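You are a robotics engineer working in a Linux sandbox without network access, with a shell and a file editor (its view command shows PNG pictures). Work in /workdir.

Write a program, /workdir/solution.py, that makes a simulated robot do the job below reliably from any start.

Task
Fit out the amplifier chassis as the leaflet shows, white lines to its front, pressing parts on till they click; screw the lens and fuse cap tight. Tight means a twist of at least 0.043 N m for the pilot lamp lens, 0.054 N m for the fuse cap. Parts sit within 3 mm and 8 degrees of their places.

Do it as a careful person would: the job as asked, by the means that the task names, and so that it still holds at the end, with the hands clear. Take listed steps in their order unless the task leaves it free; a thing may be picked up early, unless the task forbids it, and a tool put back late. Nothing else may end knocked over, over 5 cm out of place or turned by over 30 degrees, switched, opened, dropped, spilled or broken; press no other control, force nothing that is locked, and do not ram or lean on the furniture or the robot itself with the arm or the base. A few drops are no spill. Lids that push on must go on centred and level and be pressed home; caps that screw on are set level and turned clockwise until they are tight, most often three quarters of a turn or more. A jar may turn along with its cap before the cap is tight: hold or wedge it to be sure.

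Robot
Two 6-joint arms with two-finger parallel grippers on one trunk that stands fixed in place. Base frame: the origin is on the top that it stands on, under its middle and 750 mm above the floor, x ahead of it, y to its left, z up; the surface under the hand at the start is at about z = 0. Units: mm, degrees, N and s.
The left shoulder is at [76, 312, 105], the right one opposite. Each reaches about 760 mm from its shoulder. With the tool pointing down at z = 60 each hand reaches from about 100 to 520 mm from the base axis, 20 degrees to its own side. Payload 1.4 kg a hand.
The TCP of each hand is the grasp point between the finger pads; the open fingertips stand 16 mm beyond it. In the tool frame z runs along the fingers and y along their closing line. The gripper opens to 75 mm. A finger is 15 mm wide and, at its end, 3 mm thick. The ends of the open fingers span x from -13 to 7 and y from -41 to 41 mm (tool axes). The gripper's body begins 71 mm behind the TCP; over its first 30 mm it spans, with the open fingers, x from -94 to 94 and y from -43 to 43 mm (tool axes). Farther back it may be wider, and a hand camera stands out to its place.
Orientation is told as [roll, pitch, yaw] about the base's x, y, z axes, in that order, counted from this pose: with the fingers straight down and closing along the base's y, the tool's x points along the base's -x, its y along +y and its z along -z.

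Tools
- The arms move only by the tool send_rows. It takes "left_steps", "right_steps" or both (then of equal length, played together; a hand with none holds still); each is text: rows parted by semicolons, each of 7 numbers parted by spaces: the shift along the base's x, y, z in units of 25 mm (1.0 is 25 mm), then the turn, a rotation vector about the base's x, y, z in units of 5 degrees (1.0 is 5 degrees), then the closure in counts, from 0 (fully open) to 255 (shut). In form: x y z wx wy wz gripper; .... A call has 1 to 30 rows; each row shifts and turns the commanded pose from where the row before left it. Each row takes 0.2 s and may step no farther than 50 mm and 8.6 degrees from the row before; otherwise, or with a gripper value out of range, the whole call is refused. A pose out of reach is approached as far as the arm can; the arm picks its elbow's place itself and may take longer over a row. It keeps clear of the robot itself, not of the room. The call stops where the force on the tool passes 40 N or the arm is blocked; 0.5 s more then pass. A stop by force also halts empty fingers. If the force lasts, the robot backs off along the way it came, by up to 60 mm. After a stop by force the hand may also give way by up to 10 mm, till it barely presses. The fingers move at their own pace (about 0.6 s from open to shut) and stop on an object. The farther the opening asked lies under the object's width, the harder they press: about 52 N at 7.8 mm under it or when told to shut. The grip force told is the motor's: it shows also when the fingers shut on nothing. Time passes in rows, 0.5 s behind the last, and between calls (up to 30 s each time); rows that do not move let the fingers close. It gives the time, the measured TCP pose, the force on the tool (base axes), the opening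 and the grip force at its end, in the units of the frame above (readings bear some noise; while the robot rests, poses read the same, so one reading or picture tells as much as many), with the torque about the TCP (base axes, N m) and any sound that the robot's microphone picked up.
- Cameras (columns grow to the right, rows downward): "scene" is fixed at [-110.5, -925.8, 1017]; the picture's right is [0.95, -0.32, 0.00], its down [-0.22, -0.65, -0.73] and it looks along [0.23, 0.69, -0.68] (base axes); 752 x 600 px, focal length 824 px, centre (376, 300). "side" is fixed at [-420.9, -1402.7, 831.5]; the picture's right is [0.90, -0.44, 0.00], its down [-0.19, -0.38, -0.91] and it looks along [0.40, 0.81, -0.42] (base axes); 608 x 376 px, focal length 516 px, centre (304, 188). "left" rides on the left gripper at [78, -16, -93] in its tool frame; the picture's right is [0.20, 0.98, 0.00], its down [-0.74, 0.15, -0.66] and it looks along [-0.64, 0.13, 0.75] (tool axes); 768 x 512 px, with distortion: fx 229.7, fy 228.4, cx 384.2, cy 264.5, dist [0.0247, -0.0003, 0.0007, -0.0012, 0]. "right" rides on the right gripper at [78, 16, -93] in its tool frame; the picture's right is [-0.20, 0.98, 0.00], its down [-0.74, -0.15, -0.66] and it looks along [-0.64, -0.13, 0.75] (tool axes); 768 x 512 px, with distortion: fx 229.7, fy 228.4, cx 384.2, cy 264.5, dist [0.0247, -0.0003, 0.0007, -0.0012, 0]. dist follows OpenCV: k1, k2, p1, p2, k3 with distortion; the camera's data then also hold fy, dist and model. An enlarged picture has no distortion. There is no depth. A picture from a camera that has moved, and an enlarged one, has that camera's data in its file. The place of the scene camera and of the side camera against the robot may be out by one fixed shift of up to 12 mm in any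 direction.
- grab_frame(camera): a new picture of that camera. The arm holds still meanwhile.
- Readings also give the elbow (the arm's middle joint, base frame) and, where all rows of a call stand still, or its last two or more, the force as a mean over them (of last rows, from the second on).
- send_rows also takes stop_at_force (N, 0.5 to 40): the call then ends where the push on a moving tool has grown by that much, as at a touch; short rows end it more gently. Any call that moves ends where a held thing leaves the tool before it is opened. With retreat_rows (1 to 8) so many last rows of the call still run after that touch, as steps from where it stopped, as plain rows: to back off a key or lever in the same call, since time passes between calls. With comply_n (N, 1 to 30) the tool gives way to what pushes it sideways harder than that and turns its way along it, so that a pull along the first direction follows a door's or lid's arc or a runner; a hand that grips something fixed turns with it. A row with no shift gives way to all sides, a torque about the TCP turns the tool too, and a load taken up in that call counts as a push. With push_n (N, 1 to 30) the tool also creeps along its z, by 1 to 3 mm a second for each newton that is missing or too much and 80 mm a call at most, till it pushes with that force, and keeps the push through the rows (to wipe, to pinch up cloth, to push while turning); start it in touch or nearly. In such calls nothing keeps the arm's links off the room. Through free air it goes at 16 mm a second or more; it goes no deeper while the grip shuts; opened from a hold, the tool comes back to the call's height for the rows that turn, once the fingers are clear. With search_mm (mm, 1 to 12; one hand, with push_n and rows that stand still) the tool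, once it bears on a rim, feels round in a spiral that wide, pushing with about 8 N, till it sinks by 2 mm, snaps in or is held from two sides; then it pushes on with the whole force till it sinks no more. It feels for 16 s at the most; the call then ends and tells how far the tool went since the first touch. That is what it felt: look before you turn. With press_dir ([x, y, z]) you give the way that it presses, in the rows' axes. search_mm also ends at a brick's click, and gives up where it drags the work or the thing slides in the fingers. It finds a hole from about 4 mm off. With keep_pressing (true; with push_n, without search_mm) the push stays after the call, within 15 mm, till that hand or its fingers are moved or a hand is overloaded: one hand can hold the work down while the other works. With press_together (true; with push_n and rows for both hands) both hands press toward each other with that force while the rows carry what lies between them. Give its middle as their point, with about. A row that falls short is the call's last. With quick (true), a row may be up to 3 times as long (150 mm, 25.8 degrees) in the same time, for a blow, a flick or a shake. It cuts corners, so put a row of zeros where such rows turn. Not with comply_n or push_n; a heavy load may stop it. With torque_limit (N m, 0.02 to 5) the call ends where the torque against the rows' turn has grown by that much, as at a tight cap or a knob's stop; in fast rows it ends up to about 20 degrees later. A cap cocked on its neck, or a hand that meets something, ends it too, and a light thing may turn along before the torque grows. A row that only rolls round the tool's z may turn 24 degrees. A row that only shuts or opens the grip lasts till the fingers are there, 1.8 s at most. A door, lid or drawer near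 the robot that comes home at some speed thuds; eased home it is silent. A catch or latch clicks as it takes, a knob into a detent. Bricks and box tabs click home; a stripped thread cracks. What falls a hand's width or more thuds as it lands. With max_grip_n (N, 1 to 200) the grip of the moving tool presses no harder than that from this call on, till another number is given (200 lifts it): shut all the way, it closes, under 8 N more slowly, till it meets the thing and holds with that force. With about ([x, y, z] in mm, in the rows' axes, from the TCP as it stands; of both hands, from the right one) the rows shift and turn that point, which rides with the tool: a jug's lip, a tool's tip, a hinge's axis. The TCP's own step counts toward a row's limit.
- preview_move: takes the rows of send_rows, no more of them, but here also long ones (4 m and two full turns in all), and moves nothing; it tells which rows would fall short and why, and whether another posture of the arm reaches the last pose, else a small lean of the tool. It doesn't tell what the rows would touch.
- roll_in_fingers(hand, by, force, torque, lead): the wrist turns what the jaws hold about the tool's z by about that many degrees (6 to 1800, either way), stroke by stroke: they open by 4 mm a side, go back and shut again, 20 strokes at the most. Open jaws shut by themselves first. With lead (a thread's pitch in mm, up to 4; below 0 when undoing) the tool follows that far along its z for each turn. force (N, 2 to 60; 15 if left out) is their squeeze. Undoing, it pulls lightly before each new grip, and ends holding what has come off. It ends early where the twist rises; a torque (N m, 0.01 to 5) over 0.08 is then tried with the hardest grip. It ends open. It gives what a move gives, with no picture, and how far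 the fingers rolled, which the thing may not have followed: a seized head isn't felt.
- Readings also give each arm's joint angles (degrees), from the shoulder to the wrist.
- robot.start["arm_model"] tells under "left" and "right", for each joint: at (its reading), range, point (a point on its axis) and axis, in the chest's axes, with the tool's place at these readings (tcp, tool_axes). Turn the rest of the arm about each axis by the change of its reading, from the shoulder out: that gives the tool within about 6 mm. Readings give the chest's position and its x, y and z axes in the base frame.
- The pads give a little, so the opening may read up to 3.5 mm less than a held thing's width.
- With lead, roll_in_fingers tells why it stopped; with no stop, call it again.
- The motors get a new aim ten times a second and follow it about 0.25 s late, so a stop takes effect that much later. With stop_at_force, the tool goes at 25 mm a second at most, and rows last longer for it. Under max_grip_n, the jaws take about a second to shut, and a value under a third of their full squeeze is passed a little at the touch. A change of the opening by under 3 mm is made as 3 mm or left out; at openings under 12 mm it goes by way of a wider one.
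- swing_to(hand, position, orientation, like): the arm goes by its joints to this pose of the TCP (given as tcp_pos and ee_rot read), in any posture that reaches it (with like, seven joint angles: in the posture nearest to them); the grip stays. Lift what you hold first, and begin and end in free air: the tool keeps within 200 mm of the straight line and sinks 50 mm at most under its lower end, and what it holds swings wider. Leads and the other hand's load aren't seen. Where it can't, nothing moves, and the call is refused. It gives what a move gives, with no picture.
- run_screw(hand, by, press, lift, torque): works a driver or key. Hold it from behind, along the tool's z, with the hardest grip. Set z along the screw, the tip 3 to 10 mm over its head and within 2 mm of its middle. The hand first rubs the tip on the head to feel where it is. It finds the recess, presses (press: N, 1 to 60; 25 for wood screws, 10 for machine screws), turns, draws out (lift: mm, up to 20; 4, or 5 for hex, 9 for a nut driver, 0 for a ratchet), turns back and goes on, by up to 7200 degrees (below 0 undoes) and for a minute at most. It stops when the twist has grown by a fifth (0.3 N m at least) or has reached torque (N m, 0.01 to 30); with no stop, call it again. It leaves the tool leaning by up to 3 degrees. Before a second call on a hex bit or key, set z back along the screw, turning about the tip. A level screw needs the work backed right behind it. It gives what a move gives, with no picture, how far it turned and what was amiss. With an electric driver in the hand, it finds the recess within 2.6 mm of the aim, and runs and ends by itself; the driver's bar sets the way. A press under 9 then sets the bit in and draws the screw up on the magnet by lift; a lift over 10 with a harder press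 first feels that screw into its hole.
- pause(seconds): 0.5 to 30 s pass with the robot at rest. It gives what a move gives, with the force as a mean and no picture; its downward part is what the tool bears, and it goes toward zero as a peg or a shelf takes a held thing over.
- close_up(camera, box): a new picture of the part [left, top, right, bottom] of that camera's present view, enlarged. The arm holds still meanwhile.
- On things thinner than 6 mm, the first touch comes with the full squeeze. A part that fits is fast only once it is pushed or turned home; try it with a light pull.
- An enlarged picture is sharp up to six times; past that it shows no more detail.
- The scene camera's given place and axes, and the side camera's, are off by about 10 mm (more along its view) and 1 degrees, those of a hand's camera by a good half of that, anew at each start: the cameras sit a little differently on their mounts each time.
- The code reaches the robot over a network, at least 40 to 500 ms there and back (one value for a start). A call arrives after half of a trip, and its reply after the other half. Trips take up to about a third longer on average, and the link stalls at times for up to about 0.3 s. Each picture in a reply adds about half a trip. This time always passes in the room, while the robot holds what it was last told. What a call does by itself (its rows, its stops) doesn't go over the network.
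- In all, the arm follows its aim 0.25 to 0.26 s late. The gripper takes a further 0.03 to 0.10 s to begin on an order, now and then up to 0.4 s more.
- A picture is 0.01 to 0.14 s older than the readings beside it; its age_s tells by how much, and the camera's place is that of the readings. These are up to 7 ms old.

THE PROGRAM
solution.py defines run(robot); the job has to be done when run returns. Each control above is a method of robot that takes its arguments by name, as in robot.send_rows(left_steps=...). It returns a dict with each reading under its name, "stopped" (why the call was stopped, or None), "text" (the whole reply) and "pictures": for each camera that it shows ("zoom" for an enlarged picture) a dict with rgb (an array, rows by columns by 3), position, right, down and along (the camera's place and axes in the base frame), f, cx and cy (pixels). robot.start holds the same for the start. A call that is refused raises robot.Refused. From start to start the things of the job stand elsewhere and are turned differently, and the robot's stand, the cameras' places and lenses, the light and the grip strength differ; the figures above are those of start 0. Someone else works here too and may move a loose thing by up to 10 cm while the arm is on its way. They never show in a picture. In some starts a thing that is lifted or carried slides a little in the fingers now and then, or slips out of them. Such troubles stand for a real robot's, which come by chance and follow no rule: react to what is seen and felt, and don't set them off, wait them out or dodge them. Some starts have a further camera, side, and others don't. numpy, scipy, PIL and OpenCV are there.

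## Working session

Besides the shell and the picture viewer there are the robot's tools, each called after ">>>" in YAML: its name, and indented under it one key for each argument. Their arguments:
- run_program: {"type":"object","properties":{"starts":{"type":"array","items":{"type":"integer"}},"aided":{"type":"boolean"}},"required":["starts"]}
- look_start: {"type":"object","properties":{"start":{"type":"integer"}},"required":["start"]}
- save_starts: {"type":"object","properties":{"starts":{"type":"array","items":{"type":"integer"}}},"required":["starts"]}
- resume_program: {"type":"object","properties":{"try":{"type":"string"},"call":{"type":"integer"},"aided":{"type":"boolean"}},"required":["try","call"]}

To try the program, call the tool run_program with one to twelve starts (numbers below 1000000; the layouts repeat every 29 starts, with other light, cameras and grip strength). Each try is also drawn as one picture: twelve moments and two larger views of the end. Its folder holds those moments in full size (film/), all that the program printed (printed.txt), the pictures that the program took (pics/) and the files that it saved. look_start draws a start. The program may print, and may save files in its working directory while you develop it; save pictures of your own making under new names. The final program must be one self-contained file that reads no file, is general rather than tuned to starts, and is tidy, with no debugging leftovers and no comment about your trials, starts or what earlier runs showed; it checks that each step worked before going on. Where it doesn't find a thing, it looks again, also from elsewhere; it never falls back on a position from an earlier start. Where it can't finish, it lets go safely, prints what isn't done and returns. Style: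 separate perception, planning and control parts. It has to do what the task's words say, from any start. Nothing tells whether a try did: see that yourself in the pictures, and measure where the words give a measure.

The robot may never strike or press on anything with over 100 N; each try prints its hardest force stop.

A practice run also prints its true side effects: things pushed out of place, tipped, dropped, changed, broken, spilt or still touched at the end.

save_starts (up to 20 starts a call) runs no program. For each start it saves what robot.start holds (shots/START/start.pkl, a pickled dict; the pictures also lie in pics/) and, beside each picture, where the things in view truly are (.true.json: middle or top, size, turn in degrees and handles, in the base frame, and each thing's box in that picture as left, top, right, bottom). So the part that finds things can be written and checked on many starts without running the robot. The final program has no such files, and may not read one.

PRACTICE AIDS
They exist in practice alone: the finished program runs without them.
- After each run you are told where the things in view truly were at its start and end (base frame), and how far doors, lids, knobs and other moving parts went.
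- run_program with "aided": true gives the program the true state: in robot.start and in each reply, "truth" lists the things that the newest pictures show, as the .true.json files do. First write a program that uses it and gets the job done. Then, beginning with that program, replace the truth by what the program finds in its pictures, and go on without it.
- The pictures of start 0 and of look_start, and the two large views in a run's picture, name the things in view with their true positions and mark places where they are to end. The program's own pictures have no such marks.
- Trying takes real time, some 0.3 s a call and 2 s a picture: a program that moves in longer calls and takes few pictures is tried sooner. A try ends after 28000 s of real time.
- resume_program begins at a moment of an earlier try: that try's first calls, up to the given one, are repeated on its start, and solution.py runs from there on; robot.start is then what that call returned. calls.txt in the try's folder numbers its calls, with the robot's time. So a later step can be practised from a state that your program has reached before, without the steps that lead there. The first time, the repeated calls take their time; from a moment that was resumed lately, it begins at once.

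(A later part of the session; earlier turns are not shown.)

```bash
cd /workdir; cat src/e_find.py
```

```text
# ======================================================================================
# Perception: finding the parts, their exact poses and their white lines
# ======================================================================================


CONVINCING = 0.31


class Ground:
    """The height of what a part can rest on, all over the bench."""

    CORNER, SIZE = vec(-260, -640), (520, 1280)

    def __init__(self):
        x, y = np.meshgrid(*[corner + 0.5 + np.arange(size) for corner, size in zip(self.CORNER, self.SIZE)], indexing="ij")
        self.map = np.zeros(self.SIZE, np.float32)
        for solid in floors() + fixtures():
            dx, dy = np.abs(x - solid.T[0, 3]), np.abs(y - solid.T[1, 3])
            over = np.hypot(dx, dy) < solid.half[0] if solid.round else (dx < solid.half[0]) & (dy < solid.half[1])
            self.map[over] = np.maximum(self.map[over], solid.T[2, 3] + solid.half[2])
        self.furniture = Room(furniture())
        for holes, radius in ((BIG_HOLES, 12.5), (SMALL_HOLES, 8.5), ([FUSE_STAND], 6.0)):
            for hole in holes:
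                self.map[np.hypot(x - hole[0], y - hole[1]) < radius] = MAT_TOP

    def under(self, points):
        cells = np.clip(points[..., :2] - self.CORNER, 0, np.subtract(self.SIZE, 1)).astype(int)
        return self.map[cells[..., 0], cells[..., 1]]

    def gap(self, kind, middles, axes):
        """How far each pose of a part hangs over the ground; below zero it is sunk in."""
        down = unit(axes * axes[:, 2:] - EZ + 1e-4 * EX)
        points = hull_of(kind) @ np.stack([down, np.cross(axes, down), axes], 1) + middles[:, None]
        return (points[..., 2] - self.under(points)).min(1)


@functools.lru_cache(maxsize=None)
def hull_of(kind):
    """Points on a part's surface, counted from its middle."""
    rings = [(h, r) for h, r, _ in kind.outline if r > 0.55 * kind.radius or h == 0]
    if kind.glass:
        rings += [(h, kind.glass[2]) for h in np.linspace(*kind.glass[:2], 5)]
    rings += [((h0 + h1) / 2 + d, r0) for (h0, r0, _), (h1, r1, _) in zip(kind.outline, kind.outline[1:]) if h1 - h0 > 40 for d in (-15, 0, 15)]
    return np.array([r * level(a) + (h - kind.length / 2) * EZ for h, r in rings for a in (0, 60, -60, 180)])


def support_for(kind, middles, axes, scans, sharpness):
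    """How much the pictures speak for each pose, per picture that shows it."""
    total, shown, _ = np.sum([scan.evidence(kind, middles, axes, sharpness) for scan in scans], 0)
    return total / (shown + 0.4)


def likeness(part, scans):
    """How much the pictures speak for a part, per millimetre of its edges; over CONVINCING it is there."""
    total, _, length = np.sum([scan.evidence(part.kind, part.middle[None], part.axis[None], 1) for scan in scans], 0)
    return float(total[0] / (length[0] + 25))


def refine(part, scans, ground, shift, lean, sharpnesses, draws=120):
    """A resting part, moved by about this shift and lean (toward its x and y) to where it fits the pictures best."""
    kind, middle, R, lean = part.kind, part.middle, part.T[:3, :3], np.radians(lean) * np.ones(2)
    for sharpness in sharpnesses:
        def poses(changes):
            return middle + changes[:, :3], unit(R[:, 2] + changes[:, 3:] @ R[:, :2].T)

        def score(changes):
            middles, axes = poses(changes)
            gap = ground.gap(kind, middles, axes)
            return support_for(kind, middles, axes, scans, sharpness) - 0.25 * kind.length * np.log(1 + (gap / 2) ** 2)

        change, fit = best_guess(score, np.diag(vec(shift, shift, shift / 2, *lean)), 2 * draws, 4, draws)
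        (middle,), (axis,) = poses(change[None])
        R, shift, lean = frame_on_axis(axis, R[:, 0]), shift * 0.4, lean * 0.4
    return placed(kind, middle, axis, R[:, 0], fit)


def settled(part, scans, ground, shift, lean, sharpnesses, draws=120):
    """Like refine, but a part is taken to stand upright or to lie flat unless the pictures clearly deny it."""
    kind = part.kind
    free = refine(part, scans, ground, shift, lean, sharpnesses, draws)
    if abs(free.tilt - 90) < 12:
        true = placed(kind, free.middle, level(heading(free.axis)) - kind.droop * EZ, EZ)
        true = refine(true, scans, ground, shift / 2, (0, lean / 2), sharpnesses, draws // 2)
    elif abs(free.tilt - 90) > 65:
        axis = np.sign(free.axis[2]) * EZ
        true = placed(kind, free.middle + 0.3 * kind.length * axis[2] * (free.axis - axis), axis, free.T[:3, 0])
        true = refine(true, scans, ground, max(shift / 2, angle_between(axis, free.axis) / 8), 0, sharpnesses, draws // 2)
        if not kind.pins[0]:
            return true
    else:
        return free
    true.score *= 1.15
    return max(free, true, key=lambda p: p.score)


def rough_poses(kind, spots, ground):
    """Every way that a part may stand, lean or lie over these spots, as middles and axes."""
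    axes = [EZ] + [level(a) for a in range(0, 360, 20 if kind.length > 30 else 30)]
    axes += [unit(level(a) + steep * EZ) for steep in (1, 2.6) for a in range(0, 360, 45)] if kind.pins[0] else [-EZ]
    axes = np.repeat(axes, len(spots), 0)
    middles = np.resize(spots, axes.shape)
    feet = middles - axes * kind.length * 0.4
    level_with = np.where(axes[:, 2] > 0.1, ground.under(feet), np.minimum(ground.under(middles), (ground.under(feet) + ground.under(2 * middles - feet)) / 2 + 5))
    middles[:, 2] = level_with + np.abs(axes[:, 2]) * kind.length / 2 + np.hypot(axes[:, 0], axes[:, 1]) * kind.radius * (1 - 0.6 * axes[:, 2])
    return middles, axes


def square(middle, half):
    return middle[0] - half, middle[0] + half, middle[1] - half, middle[1] + half


def candidates(kind, count, areas, scans, ground):
    """The most likely poses of a kind of part at so many places within areas, fitted to the pictures."""
    spots = np.array([(x, y, 10.0) for x0, x1, y0, y1 in areas for x in np.arange(x0, x1, 4.5) for y in np.arange(y0, y1, 4.5)])
    spots[:, 2] += ground.under(spots)
    spots = spots[ground.furniture.distances(spots).min(1) > 0]
    worth = np.array([scan.worth(spots) for scan in scans]) if len(spots) else np.zeros((len(scans), 0))
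    middles, axes = [], []
    for i, scan in enumerate(scans):
        own = spots[(worth.argmax(0) == i) & (worth[i] > 0)]
        if len(own):
            m, a = rough_poses(kind, own, ground)
            score = np.concatenate([scan.evidence(kind, m[k:k + 1500], a[k:k + 1500], 0)[0] for k in range(0, len(m), 1500)])
            best = np.argsort(-score)[:len(score) // 40 + 20]
            middles.append(m[best])
            axes.append(a[best])
    if not middles:
        return []
    middles, axes = np.concatenate(middles), np.concatenate(axes)
    score = support_for(kind, middles, axes, scans, 0)
    found = []
    for _ in range(count):
        if score.max() < 5:
            break
        near = np.linalg.norm(middles - middles[score.argmax()], axis=1) < 9 + 0.25 * kind.length
        local, tried = score * near, []
        while len(tried) < 4 and local.max() > 0.45 * score.max():
            k = local.argmax()
            tried.append(refine(placed(kind, middles[k], axes[k]), scans, ground, 3.5, 10 * (axes[k, 2] < 1), [0], 40))
            local[axes @ axes[k] > 0.75] = 0
        found += [settled(part, scans, ground, 1.6, 5, [1], 60) for part in sorted(tried, key=lambda p: -p.score)[:2]]
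        score[near] = 0
    return found


def overlap(a, b):
    """How deep two parts are sunk into each other."""
    balls = a.balls()
    return float((balls[:, 3] - Room(b.solids()).distances(balls[:, :3]).min(1)).max())


def find_parts(wanted, areas, scans, ground, known=()):
    """Up to the wanted number of each kind of part within areas, other than the known ones.

    The most convincing is taken first, and what it hides no longer speaks for any other."""
    options = [part for kind, count in wanted.items() if count for part in candidates(kind, count + 3, areas, scans, ground)]
    found = []
    while True:
        options = [part for part in options if sum(other.kind is part.kind for other in found) < wanted[part.kind]
                   and ground.furniture.distances(part.middle[None]).min() > 0.4 * part.kind.radius
                   and all(overlap(part, other) < 5 for other in found[-1:] or known)]
        merits = [likeness(part, scans) for part in options]
        merits = [part.score * min(merit, 0.8) * (merit > CONVINCING) for part, merit in zip(options, merits)]
        if max(merits, default=0) < 8:
            return found
        part = settled(options[np.argmax(merits)], scans, ground, 1.2, 3, (1, 2), 80)
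        find_line(part, scans)
        found.append(part)
        for scan in scans:
            scan.cover(part.balls())


def find_again(part, scan, ground, others):
    """Brings a resting part's pose up to date from a close picture; False if it is not there."""
    kind = part.kind
    options = [settled(part, [scan], ground, 2.5, 4, (0, 1), 80)]
    if likeness(options[0], [scan]) < 0.6:
        options += candidates(kind, 1, [square(part.middle, 27.1)], [scan], ground)
    best = max(options, key=lambda option: option.score)
    if not kind.pins[0]:
        reverse = settled(placed(kind, best.middle, -best.axis), [scan], ground, 1.2, 2, (1,), 50)
        best = reverse if reverse.score > best.score + 4 else best
    if likeness(best, [scan]) < CONVINCING or any(overlap(best, other) > 7 for other in others):
        return False
    best = settled(best, [scan], ground, 0.8, 2, (2,), 80)
    part.line_seen &= norm(best.middle - part.middle) < 4
    part.T = pose(frame_on_axis(best.axis, part.T[:3, 0]), best.T[:3, 3])
    find_line(part, [scan])
    return True


def find_in_hand(part, tool, scan):
    """Brings a held part's pose up to date from a picture; gives whether it has clearly slid."""
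    kind, R = part.kind, tool[:3, :3]
    to_middle = (part.middle - apply(tool, 6 * EZ)) @ part.axis
    pivot, leans = part.middle - to_middle * part.axis, np.array([cross(R[:, 1], part.axis), R[:, 1]])

    def fit(spread, sharpnesses, start):
        def poses(changes):
            axes = unit(part.axis + np.radians(changes[:, 3:]) @ leans)
            return pivot + changes[:, :3] @ R.T + to_middle * axes, axes

        def score(changes):
            return scan.evidence(kind, *poses(changes), sharpness)[0] - 2 * np.sum((changes / spread) ** 2, 1)

        for step, sharpness in enumerate(sharpnesses):
            start = start + best_guess(lambda c: score(start + c), np.diag(spread) * 0.4 ** step, 300, 4, 100)[0]
        (middle,), (axis,) = poses(start[None])
        return placed(kind, middle, axis, part.T[:3, 0], float(score(start[None])[0]))

    swing = 1.0 if kind.length > 35 else 0.1  # a picture does not tell how a short part leans
    kept = fit(vec(1.2, 0.4, 0.9, 1.6 * swing, 0.6 * swing), (1, 2), np.zeros(5))
    moved = fit(vec(5, 0.4, 7, 9 * swing, 0.6 * swing), (0, 1, 2), np.zeros(5))
    slid = moved.score > kept.score + 0.25 * max(kept.score, 40) and likeness(moved, [scan]) > 0.38
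    part.T = (moved if slid else kept).T
    find_line(part, [scan])
    return slid


def find_on_seat(part, scan):
    """Whether a picture shows a part on its seat, where it is thought to be; looks for its white line there."""
    def score(shifts):
        return scan.evidence(part.kind, part.middle + shifts, np.tile(EZ, (len(shifts), 1)), 1)[0]

    seen = Part(part.kind, shifted(part.T, best_guess(score, np.diag(vec(1.2, 1.2, 0.6)), 150, 3, 60)[0]))
    find_line(seen, [scan])
    if seen.line_seen:
        part.T[:3, :3] = seen.T[:3, :3]
    return likeness(seen, [scan]) > CONVINCING


def line_evidence(part, scan, angles, shifts):
    """For the white line at each angle round a part (rows) and shifted aside (columns):
    how strongly it shows there, and how well that place is seen."""
    R = part.T[:3, :3]
    out = np.array([R @ level(a) for a in angles])[:, None, None, None]
    aside = np.cross(part.axis, out)
    total = weight = 0.0
    for (h0, r0), (h1, r1), width, contrast in part.kind.line:
        heights, radii = (np.linspace(a, b, 7)[:, None, None] for a, b in ((h0, h1), (r0, r1)))
        across = width * vec(-1.15, -0.33, 0.33, 1.15)[:, None] + shifts[:, None, None, None] * (h0 == h1)
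        on_side = float(h0 != h1)
        points = part.T[:3, 3] + heights * part.axis + (radii - on_side * across ** 2 / (2 * r1)) * out + across * aside
        normals = unit(out + across / r1 * aside) if on_side else part.axis
        white, seen = scan.whiteness(points)
        facing = np.sum(unit(scan.view.eye - points) * normals, -1)
        sight = (seen * np.clip((facing - 0.12) * 4, 0, 1)).min(-1) * min(1.0, contrast) ** 0.5
        ridge = np.clip((white[..., 1:3].mean(-1) - white[..., ::3].max(-1)) / contrast, -0.3, 2.0)
        total, weight = total + np.mean(ridge * sight, -1), weight + sight.mean(-1)
    return total, weight


def find_line(part, scans):
    """Turns a part's x to its white line if the pictures show it, else to the side that they show least."""
    if not part.kind.line:
        return
    angles, shifts = np.arange(0, 360, 1.5), np.linspace(-0.8, 0.8, 9)
    total, weight = np.sum([line_evidence(part, scan, angles, shifts) for scan in scans], 0)
    strength = ndimage.gaussian_filter1d(total / (weight + 0.15), 1.5, axis=0, mode="wrap") - 0.12 * shifts ** 2
    sight = weight[:, 4]
    if strength.max() > 0.5:
        part.T, part.line_seen = part.T @ pose(rot(EZ * angles[strength.max(1).argmax()])), True
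    elif sight[0] > 0.5 or not part.line_seen:
        likely = ndimage.gaussian_filter1d(np.exp(-6 * sight) * (2 + np.cos(np.radians(angles))), 20, mode="wrap")
        part.T, part.line_seen = part.T @ pose(rot(EZ * angles[likely.argmax()])), False
```

```bash
cd /workdir; cat src/h_arm.py src/i_cell.py
```

```text
# ======================================================================================
# Control: one arm. Its joints are soft, so it is told poses through its model, and presses
# by aiming beyond what it touches.
# ======================================================================================


class Setback(Exception):
    """A step did not go as it should."""


class GiveUp(Exception):
    """The job cannot go on."""


def closure_for(gap):
    return int(np.clip(round(255 * (1 - gap / OPEN)), 0, 255))


class Arm:
    BENCH_GUESS = vec(260.0, 120.0, 0.0)

    def __init__(self, robot, name):
        self.robot, self.name = robot, name
        self.kinematics = Kinematics(robot.start["arm_model"][name], robot.start["chest position"])
        self.model = ArmModel(self.kinematics, self.BENCH_GUESS)
        self.rest_posture = vec(50.0 * self.kinematics.sign_of_side, -28.0, 108.0, 80.0, 0.0, 0.0)
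        self.closure, self.play, self.q, self.clicked = 0, 0.0, None, False
        self.part, self.held, self.held_gap = None, None, 0.0
        self._note(robot.start)
        self.aim = self.read

    def _note(self, reply):
        self.reply = reply
        self.read = pose_from_reading(reply[f"{self.name}_tcp_pos"], reply[f"{self.name}_ee_rot"])
        q = self.kinematics.inverse(self.read)
        self._note_swing(self.kinematics.from_reading(reply[f"{self.name}_joint angles"]) if np.isnan(q).any() else q)
        self.gap = reply[f"{self.name}_finger_gap"]
        self.clicked |= bool(re.search(r"heard:.*(snap|click)", reply["text"]))
        if self.part:
            self.part.T = self.tool @ self.held

    def _note_swing(self, q):
        if self.q is not None:
            self.play = float(np.clip(self.play + (q[0] - self.q[0]) / 0.15, -1, 1))
        self.q = q

    @property
    def tool(self):
        """Where the tool truly is."""
        return self.model.tool(self.q, self.play)

    @property
    def aimed(self):
        """Where the tool would truly be if it touched nothing."""
        q = self.kinematics.inverse(self.aim)
        return self.tool if np.isnan(q).any() else self.model.tool(q, self.play)

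    @property
    def foot(self):
        return self.model.on_bench(self.kinematics.base * (1, 1, 0))

    @property
    def load(self):
        """The held part as balls in the tool frame."""
        return Part(self.part.kind, self.held).balls() if self.part else None

    def solids(self, q=None):
        """The arm as an obstacle for the other one, with the room that the robot keeps round it."""
        (shoulder, elbow, wrist, root), T = self.model.chain(self.q if q is None else q)
        return [post(shoulder + 60 * EZ, 85), rod(shoulder, elbow, 80), rod(elbow, wrist, 80), rod(wrist, root, 80),
                Solid(T @ pose(p=(5, 0, -110)), (140, 100, 90)), Solid(T @ pose(p=(-35, 0, -12)), (75, 80, 48))]

    def stand_solids(self):
        """The arm's own foot, and the mast that stands between the arms."""
        x, y, _ = self.foot
        mast = self.model.on_bench(vec(-20, 0, 0)) * (1, 1, 0)
        return [block((x - 52, x + 52, y - 118, y + 118), 35.0), post(vec(x, y, 130), 58), post(mast + 700 * EZ, 86)]

    def reaches(self, T, margin=-2.0):
        return self.kinematics.margin(self.model.joints(T, self.play)) > margin

    def posture(self, T):
        if not self.reaches(T):
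            raise Setback(f"a pose is out of the {self.name} arm's reach")
        return self.model.joints(T, self.play)

    def _row(self, A, B):
        step = np.concatenate([(B[:3, 3] - A[:3, 3]) / 25.0, rotvec(B[:3, :3] @ A[:3, :3].T) / 5.0])
        return " ".join(f"{v:.4f}" for v in step) + f" {self.closure}"

    def _send(self, aims, **options):
        """Steps through these aims, given as the motors read them; gives why it has not got there, if so."""
        for first in range(0, len(aims), 30):
            poses = [self.aim] + aims[first:first + 30]
            rows = "; ".join(self._row(A, B) for A, B in zip(poses, poses[1:]))
            try:
                self._note(self.robot.send_rows(**{f"{self.name}_steps": rows}, **options))
            except self.robot.Refused as refusal:
                raise Setback(f"a move was refused: {refusal}")
            stopped = self.reply["stopped"]
            self.aim = self.read if stopped else poses[-1]
            if self.part and (stopped or self.gap < 0.5 * self.held_gap):
                self._note(self.robot.pause(seconds=0.5))
                if self.gap < 0.5 * self.held_gap:
                    raise Setback(f"the {self.part.kind.name} has left the fingers")
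            if stopped or "out of reach" in self.reply["text"]:
                return stopped or "a pose is out of its reach"
        return None

    def _send_all(self, aims, **options):
        stopped = self._send(aims, **options)
        if stopped:
            raise Setback(f"the {self.name} arm was stopped: {stopped}")

    def follow(self, path, stride=42.0):
        """Goes through a path of postures in free air, slowing down at its corners."""
        aims, self.aim = [], self.read
        for a, b in zip(path, path[1:]):
            fine = [self.kinematics.forward(q) for q in np.linspace(a, b, 17)]
            gaps = np.array([pose_gap(A, B) for A, B in zip(fine, fine[1:])]).max(0) * 16
            count = math.ceil(max(gaps[0] / stride, gaps[1] / 8.2, 0.01))
            pace = np.concatenate([[0.35], np.ones(count - 1), [0.45, 0.2]])
            aims += [self.kinematics.forward(a + (b - a) * share) for share in np.cumsum(pace) / pace.sum()]
            self._note_swing(b)
        self._send_all(aims)
        if pose_gap(self.read, self.aim)[0] > 22:
            raise Setback(f"the {self.name} arm is held up")

    def _aims(self, poses, stride):
        """The aims along straight lines through true poses, at most a stride apart."""
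        aims = [self.aim]
        for T in poses:
            A, B = aims[-1], self.kinematics.forward(self.posture(T))
            distance, angle = pose_gap(A, B)
            count = math.ceil(max(distance / stride, angle / 8.4, 0.01))
            aims += [blend(A, B, (i + 1) / count) for i in range(count)]
        return aims[1:]

    def glide(self, *poses, stride=8.0):
        self._send_all(self._aims(poses, stride))

    def close_in(self, T, last=8.0):
        """Goes straight to a pose, and makes up for its lag before the last stretch; gives whether nothing held it up."""
        near = blend(T, self.tool, min(last / (pose_gap(T, self.tool)[0] + 1e-6), 0.6))
        for goal, within in ((near, 12.0), (T, 4.0)):
            self.aim = self.read
            self.glide(goal)
            if pose_gap(self.tool, goal)[0] > within:
                return False
        return True

    def twist(self, poses, torque):
        """Turns through true poses; gives whether this much torque has stopped it."""
        stopped = self._send(self._aims(poses, 12.0), torque_limit=torque)
        if stopped and "torque" not in stopped:
            raise Setback(f"the {self.name} arm was stopped: {stopped}")
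        return bool(stopped)

    def settle(self, T, within=0.8, tries=3):
        """Corrects what the soft joints leave over; only for use in free air."""
        for _ in range(tries):
            if max(pose_gap(self.tool, T)) < within:
                break
            self.aim = self.read
            self.glide(T, stride=6.0)

    def press(self, q, force):
        """Presses the held part's foot straight down on what has stopped it at a posture; False if it is cut short."""
        start = self.kinematics.inverse(self.aim)
        goal = np.clip(self.kinematics.pressing(q, self.held[:3, 3], force), self.kinematics.low + 1, self.kinematics.high - 1)
        count = math.ceil(np.abs(goal - start).max() / 0.8 + 0.01)
        return not self._send([self.kinematics.forward(step) for step in np.linspace(start, goal, count + 1)[1:]])

    def set_gap(self, gap, force=200):
        self.closure = closure_for(gap)
        self._send([self.aim], max_grip_n=force)

    def grip(self, part, force):
        """Closes the fingers on a part, which comes to lie midway between them."""
        self.set_gap(0, force)
        held = inv(self.tool) @ part.T
        touch = held[:3, 3] + held[:3, 2] * ((10 * EZ - held[:3, 3]) @ held[:3, 2])
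        R = align(held[:3, 2], held[:3, 2] * (1, 0, 1))
        self.held = pose(R @ held[:3, :3], touch * (1, 0, 1) + R @ (held[:3, 3] - touch))
        self.part, self.held_gap = part, self.gap

    def release(self, gap, gently=False):
        """Opens the fingers; gently, they first let the part come to rest between them."""
        self.part = None
        if gently:
            self.set_gap(self.gap + 4.5)
        self.set_gap(gap)

    def picture(self, box=None):
        """A picture from the hand's camera, or an enlarged part of it, with the lens's true pose."""
        if box is None:
            reply = self.robot.grab_frame(camera=self.name)
        else:
            reply = self.robot.close_up(camera=self.name, box=[int(round(b)) for b in box])
        view = View(reply["pictures"]["zoom" if box is not None else self.name])
        view.shot = Shot(self.q, self.play, inv(self.read) @ view.T)
        view.past_fingers = view.shot.lens[:3, :3].T @ vec(1.0, 0.0, 0.62)
        view.T, view.gap = self.model.camera(view.shot), self.gap
        return view


# ======================================================================================
# Control: both arms on the bench. Moves them clear of everything and looks for the parts.
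# ======================================================================================

TIP_WINDOW = (256, 165, 512, 336)

# For each arm: where it looks to learn its errors (target, lean of the view, heading of the hand),
# where it then looks for parts, the area that this covers and the parts that are laid out there.
SIGHTS = {"left": [((0, 120, 59), (0, 0), None), ((-20, 280, 20), (0, 0), 70), ((0, 60, 59), (0, 0.3), -100),
                   ((-30, 180, 59), (0.2, 0), -80)],
          "right": [((-20, -170, 59), (0, 0), None), ((-30, -150, 59), (0, -0.2), 130), ((-30, -190, 40), (0, 0), -20)]}
LOOKS = {"left": [((-40, 290), (0, 0)), ((-40, 410), (0, 0)), ((0, 510), (0, -0.2)), ((60, 430), (0, 0)),
                  ((130, 460), (-0.2, -0.1)), ((130, 300), (-0.2, 0)), ((50, 290), (0, 0)), ((0, 360), (-0.5, 0))],
         "right": [((-105, -130), (-0.15, 0)), ((-80, -220), (0, 0)), ((-60, -310), (0, 0)), ((-60, -430), (0, 0)),
                   ((50, -450), (0, 0)), ((50, -370), (0, 0)), ((50, -270), (0, 0))]}
AREAS = {"left": [(-125, 190, 205, 550)], "right": [(-135, 125, -520, -205), (-135, -90, -205, -60)]}
LAID_OUT = {"left": [POWER, RECTIFIER, CAPACITOR, PREAMP], "right": [SHIELD, LENS, CAP, BLACK_KNOB, RED_KNOB]}
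LEANS = ((0, 0), (-0.6, 0), (0, 0.5), (0, -0.5))


class Cell:
    """The two arms with what is known of the bench."""

    def __init__(self, robot):
        self.arms = [Arm(robot, "left"), Arm(robot, "right")]
        self.edges, self.ground = bench_edges(), Ground()
        self.parts = []
        self.unseen = {"left": [block(AREAS["left"][0], 88.0)], "right": [block(AREAS["right"][0], 65.0)]}
        self.last_seen = {kind: vec(*np.reshape(AREAS[side][0], (2, 2)).mean(1), 0) for side in AREAS for kind in LAID_OUT[side]}
        self.last_seen[FUSE] = FUSE_STAND

    def other(self, arm):
        return self.arms[1 - self.arms.index(arm)]

    def things(self, arm, without=None):
        """What stands on the bench round an arm."""
        solids = floors() + fixtures() + furniture() + arm.stand_solids()
        return solids + [solid for part in self.parts if part is not without for solid in part.solids()]

    def clearance(self, arm, gap=0.0):
        room = Room(self.things(arm, arm.part) + self.unseen[arm.name] + self.other(arm).solids())
        return Clearance(arm.model, room, max(gap, arm.gap), arm.load)

    def get_clear(self, arm):
        """Draws the hand straight away from whatever is close to it."""
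        arm.aim = arm.read
        arm.glide(way_clear(self.clearance(arm), arm.q), stride=6.0)

    def travel(self, arm, goal, gap=None):
        """Takes an arm to a posture by a clear path, with its fingers going to a gap on the way."""
        clearance = self.clearance(arm, gap or 0.0)
        for margin in (16.0, 10.0, 6.0):
            if clearance.of_arm(arm.q) < 2 or margin < 16:
                self.get_clear(arm)
            path = plan_path(clearance, arm.q, goal, margin)
            if path:
                arm.closure = arm.closure if gap is None else closure_for(gap)
                return arm.follow(path)
        raise Setback(f"the {arm.name} arm finds no clear path")

    def rest(self, arm):
        if np.abs(arm.q - arm.rest_posture).max() > 6:
            self.travel(arm, arm.rest_posture)

    def aim(self, arm, target, distance, lean=(0, 0), heading_wanted=None):
        """Brings the camera over a target, leaning toward the arm's foot as far as it has to; False if it cannot."""
        clearance, blocked = self.clearance(arm, OPEN), 0
        home = unit((arm.foot - target) * (1, 1, 0))
        for farther in (1.0, 1.12, 1.3):
            for inward in (0.0, 0.15, 0.3, -0.15, 0.5, 0.75, -0.3, 1.0, 1.4):
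                eye = target + farther * distance * unit(vec(*lean, 1) + inward * home)
                posture = viewpoint(clearance, arm.q, eye, target, heading_wanted=heading_wanted)
                if posture is not None and blocked < 2:
                    try:
                        self.travel(arm, posture, OPEN)
                        return True
                    except Setback:
                        blocked += 1
        return False

    def overview(self, arm):
        """A whole picture, placed by the bench's edges where it shows enough of them."""
        view = arm.picture()
        view.placed = locate_camera(arm.model, view.shot, view, self.edges, Room(self.things(arm)))
        return view

    def enlarged(self, arm, whole, target, zoom):
        half = vec(whole.width, whole.height) / (2 * zoom)
        middle = np.clip(whole.project(target), half, (whole.width, whole.height) - half)
        return arm.picture([*(middle - half), *(middle + half)])

    def scan_of(self, arm, whole, view, target, without=None):
        """Makes an enlarged picture ready, placed like the whole one that was taken with it."""
        view.T = whole.T @ inv(whole.shot.lens) @ view.shot.lens
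        view.tool = view.T @ inv(arm.model.lens(view.shot))
        balls = hand_balls(round(view.gap), arm.kinematics.sign_of_side)
        view.hand = np.column_stack([apply(view.tool, balls[:, :3]), balls[:, 3]])
        return Scan(view, Room(self.things(arm, without)), norm(view.eye - target))

    def look_at(self, arm, part):
        """A close picture of a part from where the arm is."""
        whole = self.overview(arm)
        if part is arm.part:
            part.T = arm.tool @ arm.held
        return self.scan_of(arm, whole, self.enlarged(arm, whole, part.middle, 2.5), part.middle, part)

    def look_again(self, arm, part):
        """Brings a resting part's pose up to date from where the arm is; False if it is not there."""
        return find_again(part, self.look_at(arm, part), self.ground, [other for other in self.parts if other is not part])

    def look_in_hand(self, arm):
        """Brings the held part's pose up to date; gives whether it has slid."""
        scan = self.look_at(arm, arm.part)
        arm.part.T = scan.view.tool @ arm.held
        slid = find_in_hand(arm.part, scan.view.tool, scan)
        arm.held = inv(scan.view.tool) @ arm.part.T
        return slid

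    def look_for_line(self, arm, part):
        """Looks at a standing part from one side after another till its white line shows; gives whether it has."""
        for turn in (0, 90, 180, 270, 45, 135, 225, 315):
            side = level(heading(part.T[:3, 0]) + turn)
            if not part.line_seen and self.aim(arm, part.middle, 190, 0.7 * side[:2]):
                self.look_again(arm, part)
        return part.line_seen

    def unfold(self):
        """Draws both hands in and up from where they start, before anything is known of the bench."""
        for arm in self.arms:
            arm.follow([arm.q, vec(arm.q[0], *arm.rest_posture[1:5], arm.q[5])])

    def find_bench(self, arm):
        side = arm.kinematics.sign_of_side
        for swing, shoulder, roll in ((-8, -20, 0), (-28, -15, -25), (-50, -3, -50), (10, -18, 10), (-35, -12, 20), (-58, 3, -30)):
            if side > 0 or swing < -40:
                arm.follow([arm.q, vec(side * swing, shoulder, 82 - shoulder, 83, 0, side * roll)])
                if self.overview(arm).placed:
                    return
        raise Setback("the chassis was not found")

    def survey(self, arm):
        """Lets an arm learn its errors, and finds the parts at its end of the bench."""
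        self.find_bench(arm)
        tips, pictures, calibrated = [], [], False
        sights = [(vec(*target), 215, lean, facing) for target, lean, facing in SIGHTS[arm.name]]
        looks = [(vec(*target, 15), 238, lean, None) for target, lean in LOOKS[arm.name]]
        for number, (target, *how) in enumerate(sights + looks):
            if not self.aim(arm, target, *how):
                continue
            whole = self.overview(arm)
            if number >= len(sights):
                pictures.append((whole, self.enlarged(arm, whole, target, 2.0), target))
            if not calibrated:
                tips = tips[-5:] + [arm.picture(TIP_WINDOW)]
                calibrated = len(tips) == 6 and locate_fingertips(arm.model, tips, arm.gap)
        if not calibrated:
            raise Setback(f"the {arm.name} camera does not show its fingertips")
        for whole, _, _ in pictures:
            place_again(arm.model, whole, self.edges, Room(self.things(arm)))
        scans = [self.scan_of(arm, *picture) for picture in pictures]
        self.parts += find_parts({kind: kind.count for kind in LAID_OUT[arm.name]}, AREAS[arm.name], scans, self.ground)
        self.parts += find_parts({FUSE: self.missing()[FUSE]}, [square(FUSE_STAND, 5)], scans, self.ground)
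        self.unseen[arm.name] = []
        self.rest(arm)

    def complete_survey(self, arm):
        """Looks from other sides for the parts that are still missing at an arm's end of the bench."""
        for kind in LAID_OUT[arm.name]:
            while self.missing()[kind] and self.search(kind, self.last_seen[kind], 190, LEANS[1:2]):
                pass
        if self.missing()[FUSE]:
            self.search(FUSE, FUSE_STAND, 0, LEANS[1:])

    def missing(self):
        return {kind: kind.count - sum(part.kind is kind for part in self.parts) for kind in KINDS}

    def search(self, kind, near, within=np.inf, leans=((0, 0),)):
        """Looks for a missing part in ever wider circles round a place; gives whether it was found."""
        spots = [vec(x, y, 0) for x in (-170, -60, 40, 140) for y in range(-550, 551, 110)]
        spots = [near * (1, 1, 0)] + sorted(spots, key=lambda spot: norm((spot - near)[:2]))
        for lean in leans:
            for spot in spots:
                arm = min(self.arms, key=lambda arm: norm(arm.foot - spot))
                target = spot + (self.ground.under(spot) + 10) * EZ
                if norm((spot - near)[:2]) > within:
                    break
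                self.rest(self.other(arm))
                if not self.aim(arm, target, 235, lean):
                    continue
                whole = self.overview(arm)
                scan = self.scan_of(arm, whole, self.enlarged(arm, whole, target, 2.0), target)
                for balls in [part.balls() for part in self.parts] + [fixture_balls()]:
                    scan.cover(balls)
                found = find_parts(self.missing(), [square(spot, 85)], [scan], self.ground, self.parts)
                self.parts += found
                if any(part.kind is kind for part in found):
                    return True
        return False

    def look_round_for(self, part):
        """Forgets a part that is not where it was thought to be, and looks for it near there."""
        self.parts.remove(part)
        self.last_seen[part.kind] = part.middle
        self.search(part.kind, part.middle, 170)
```

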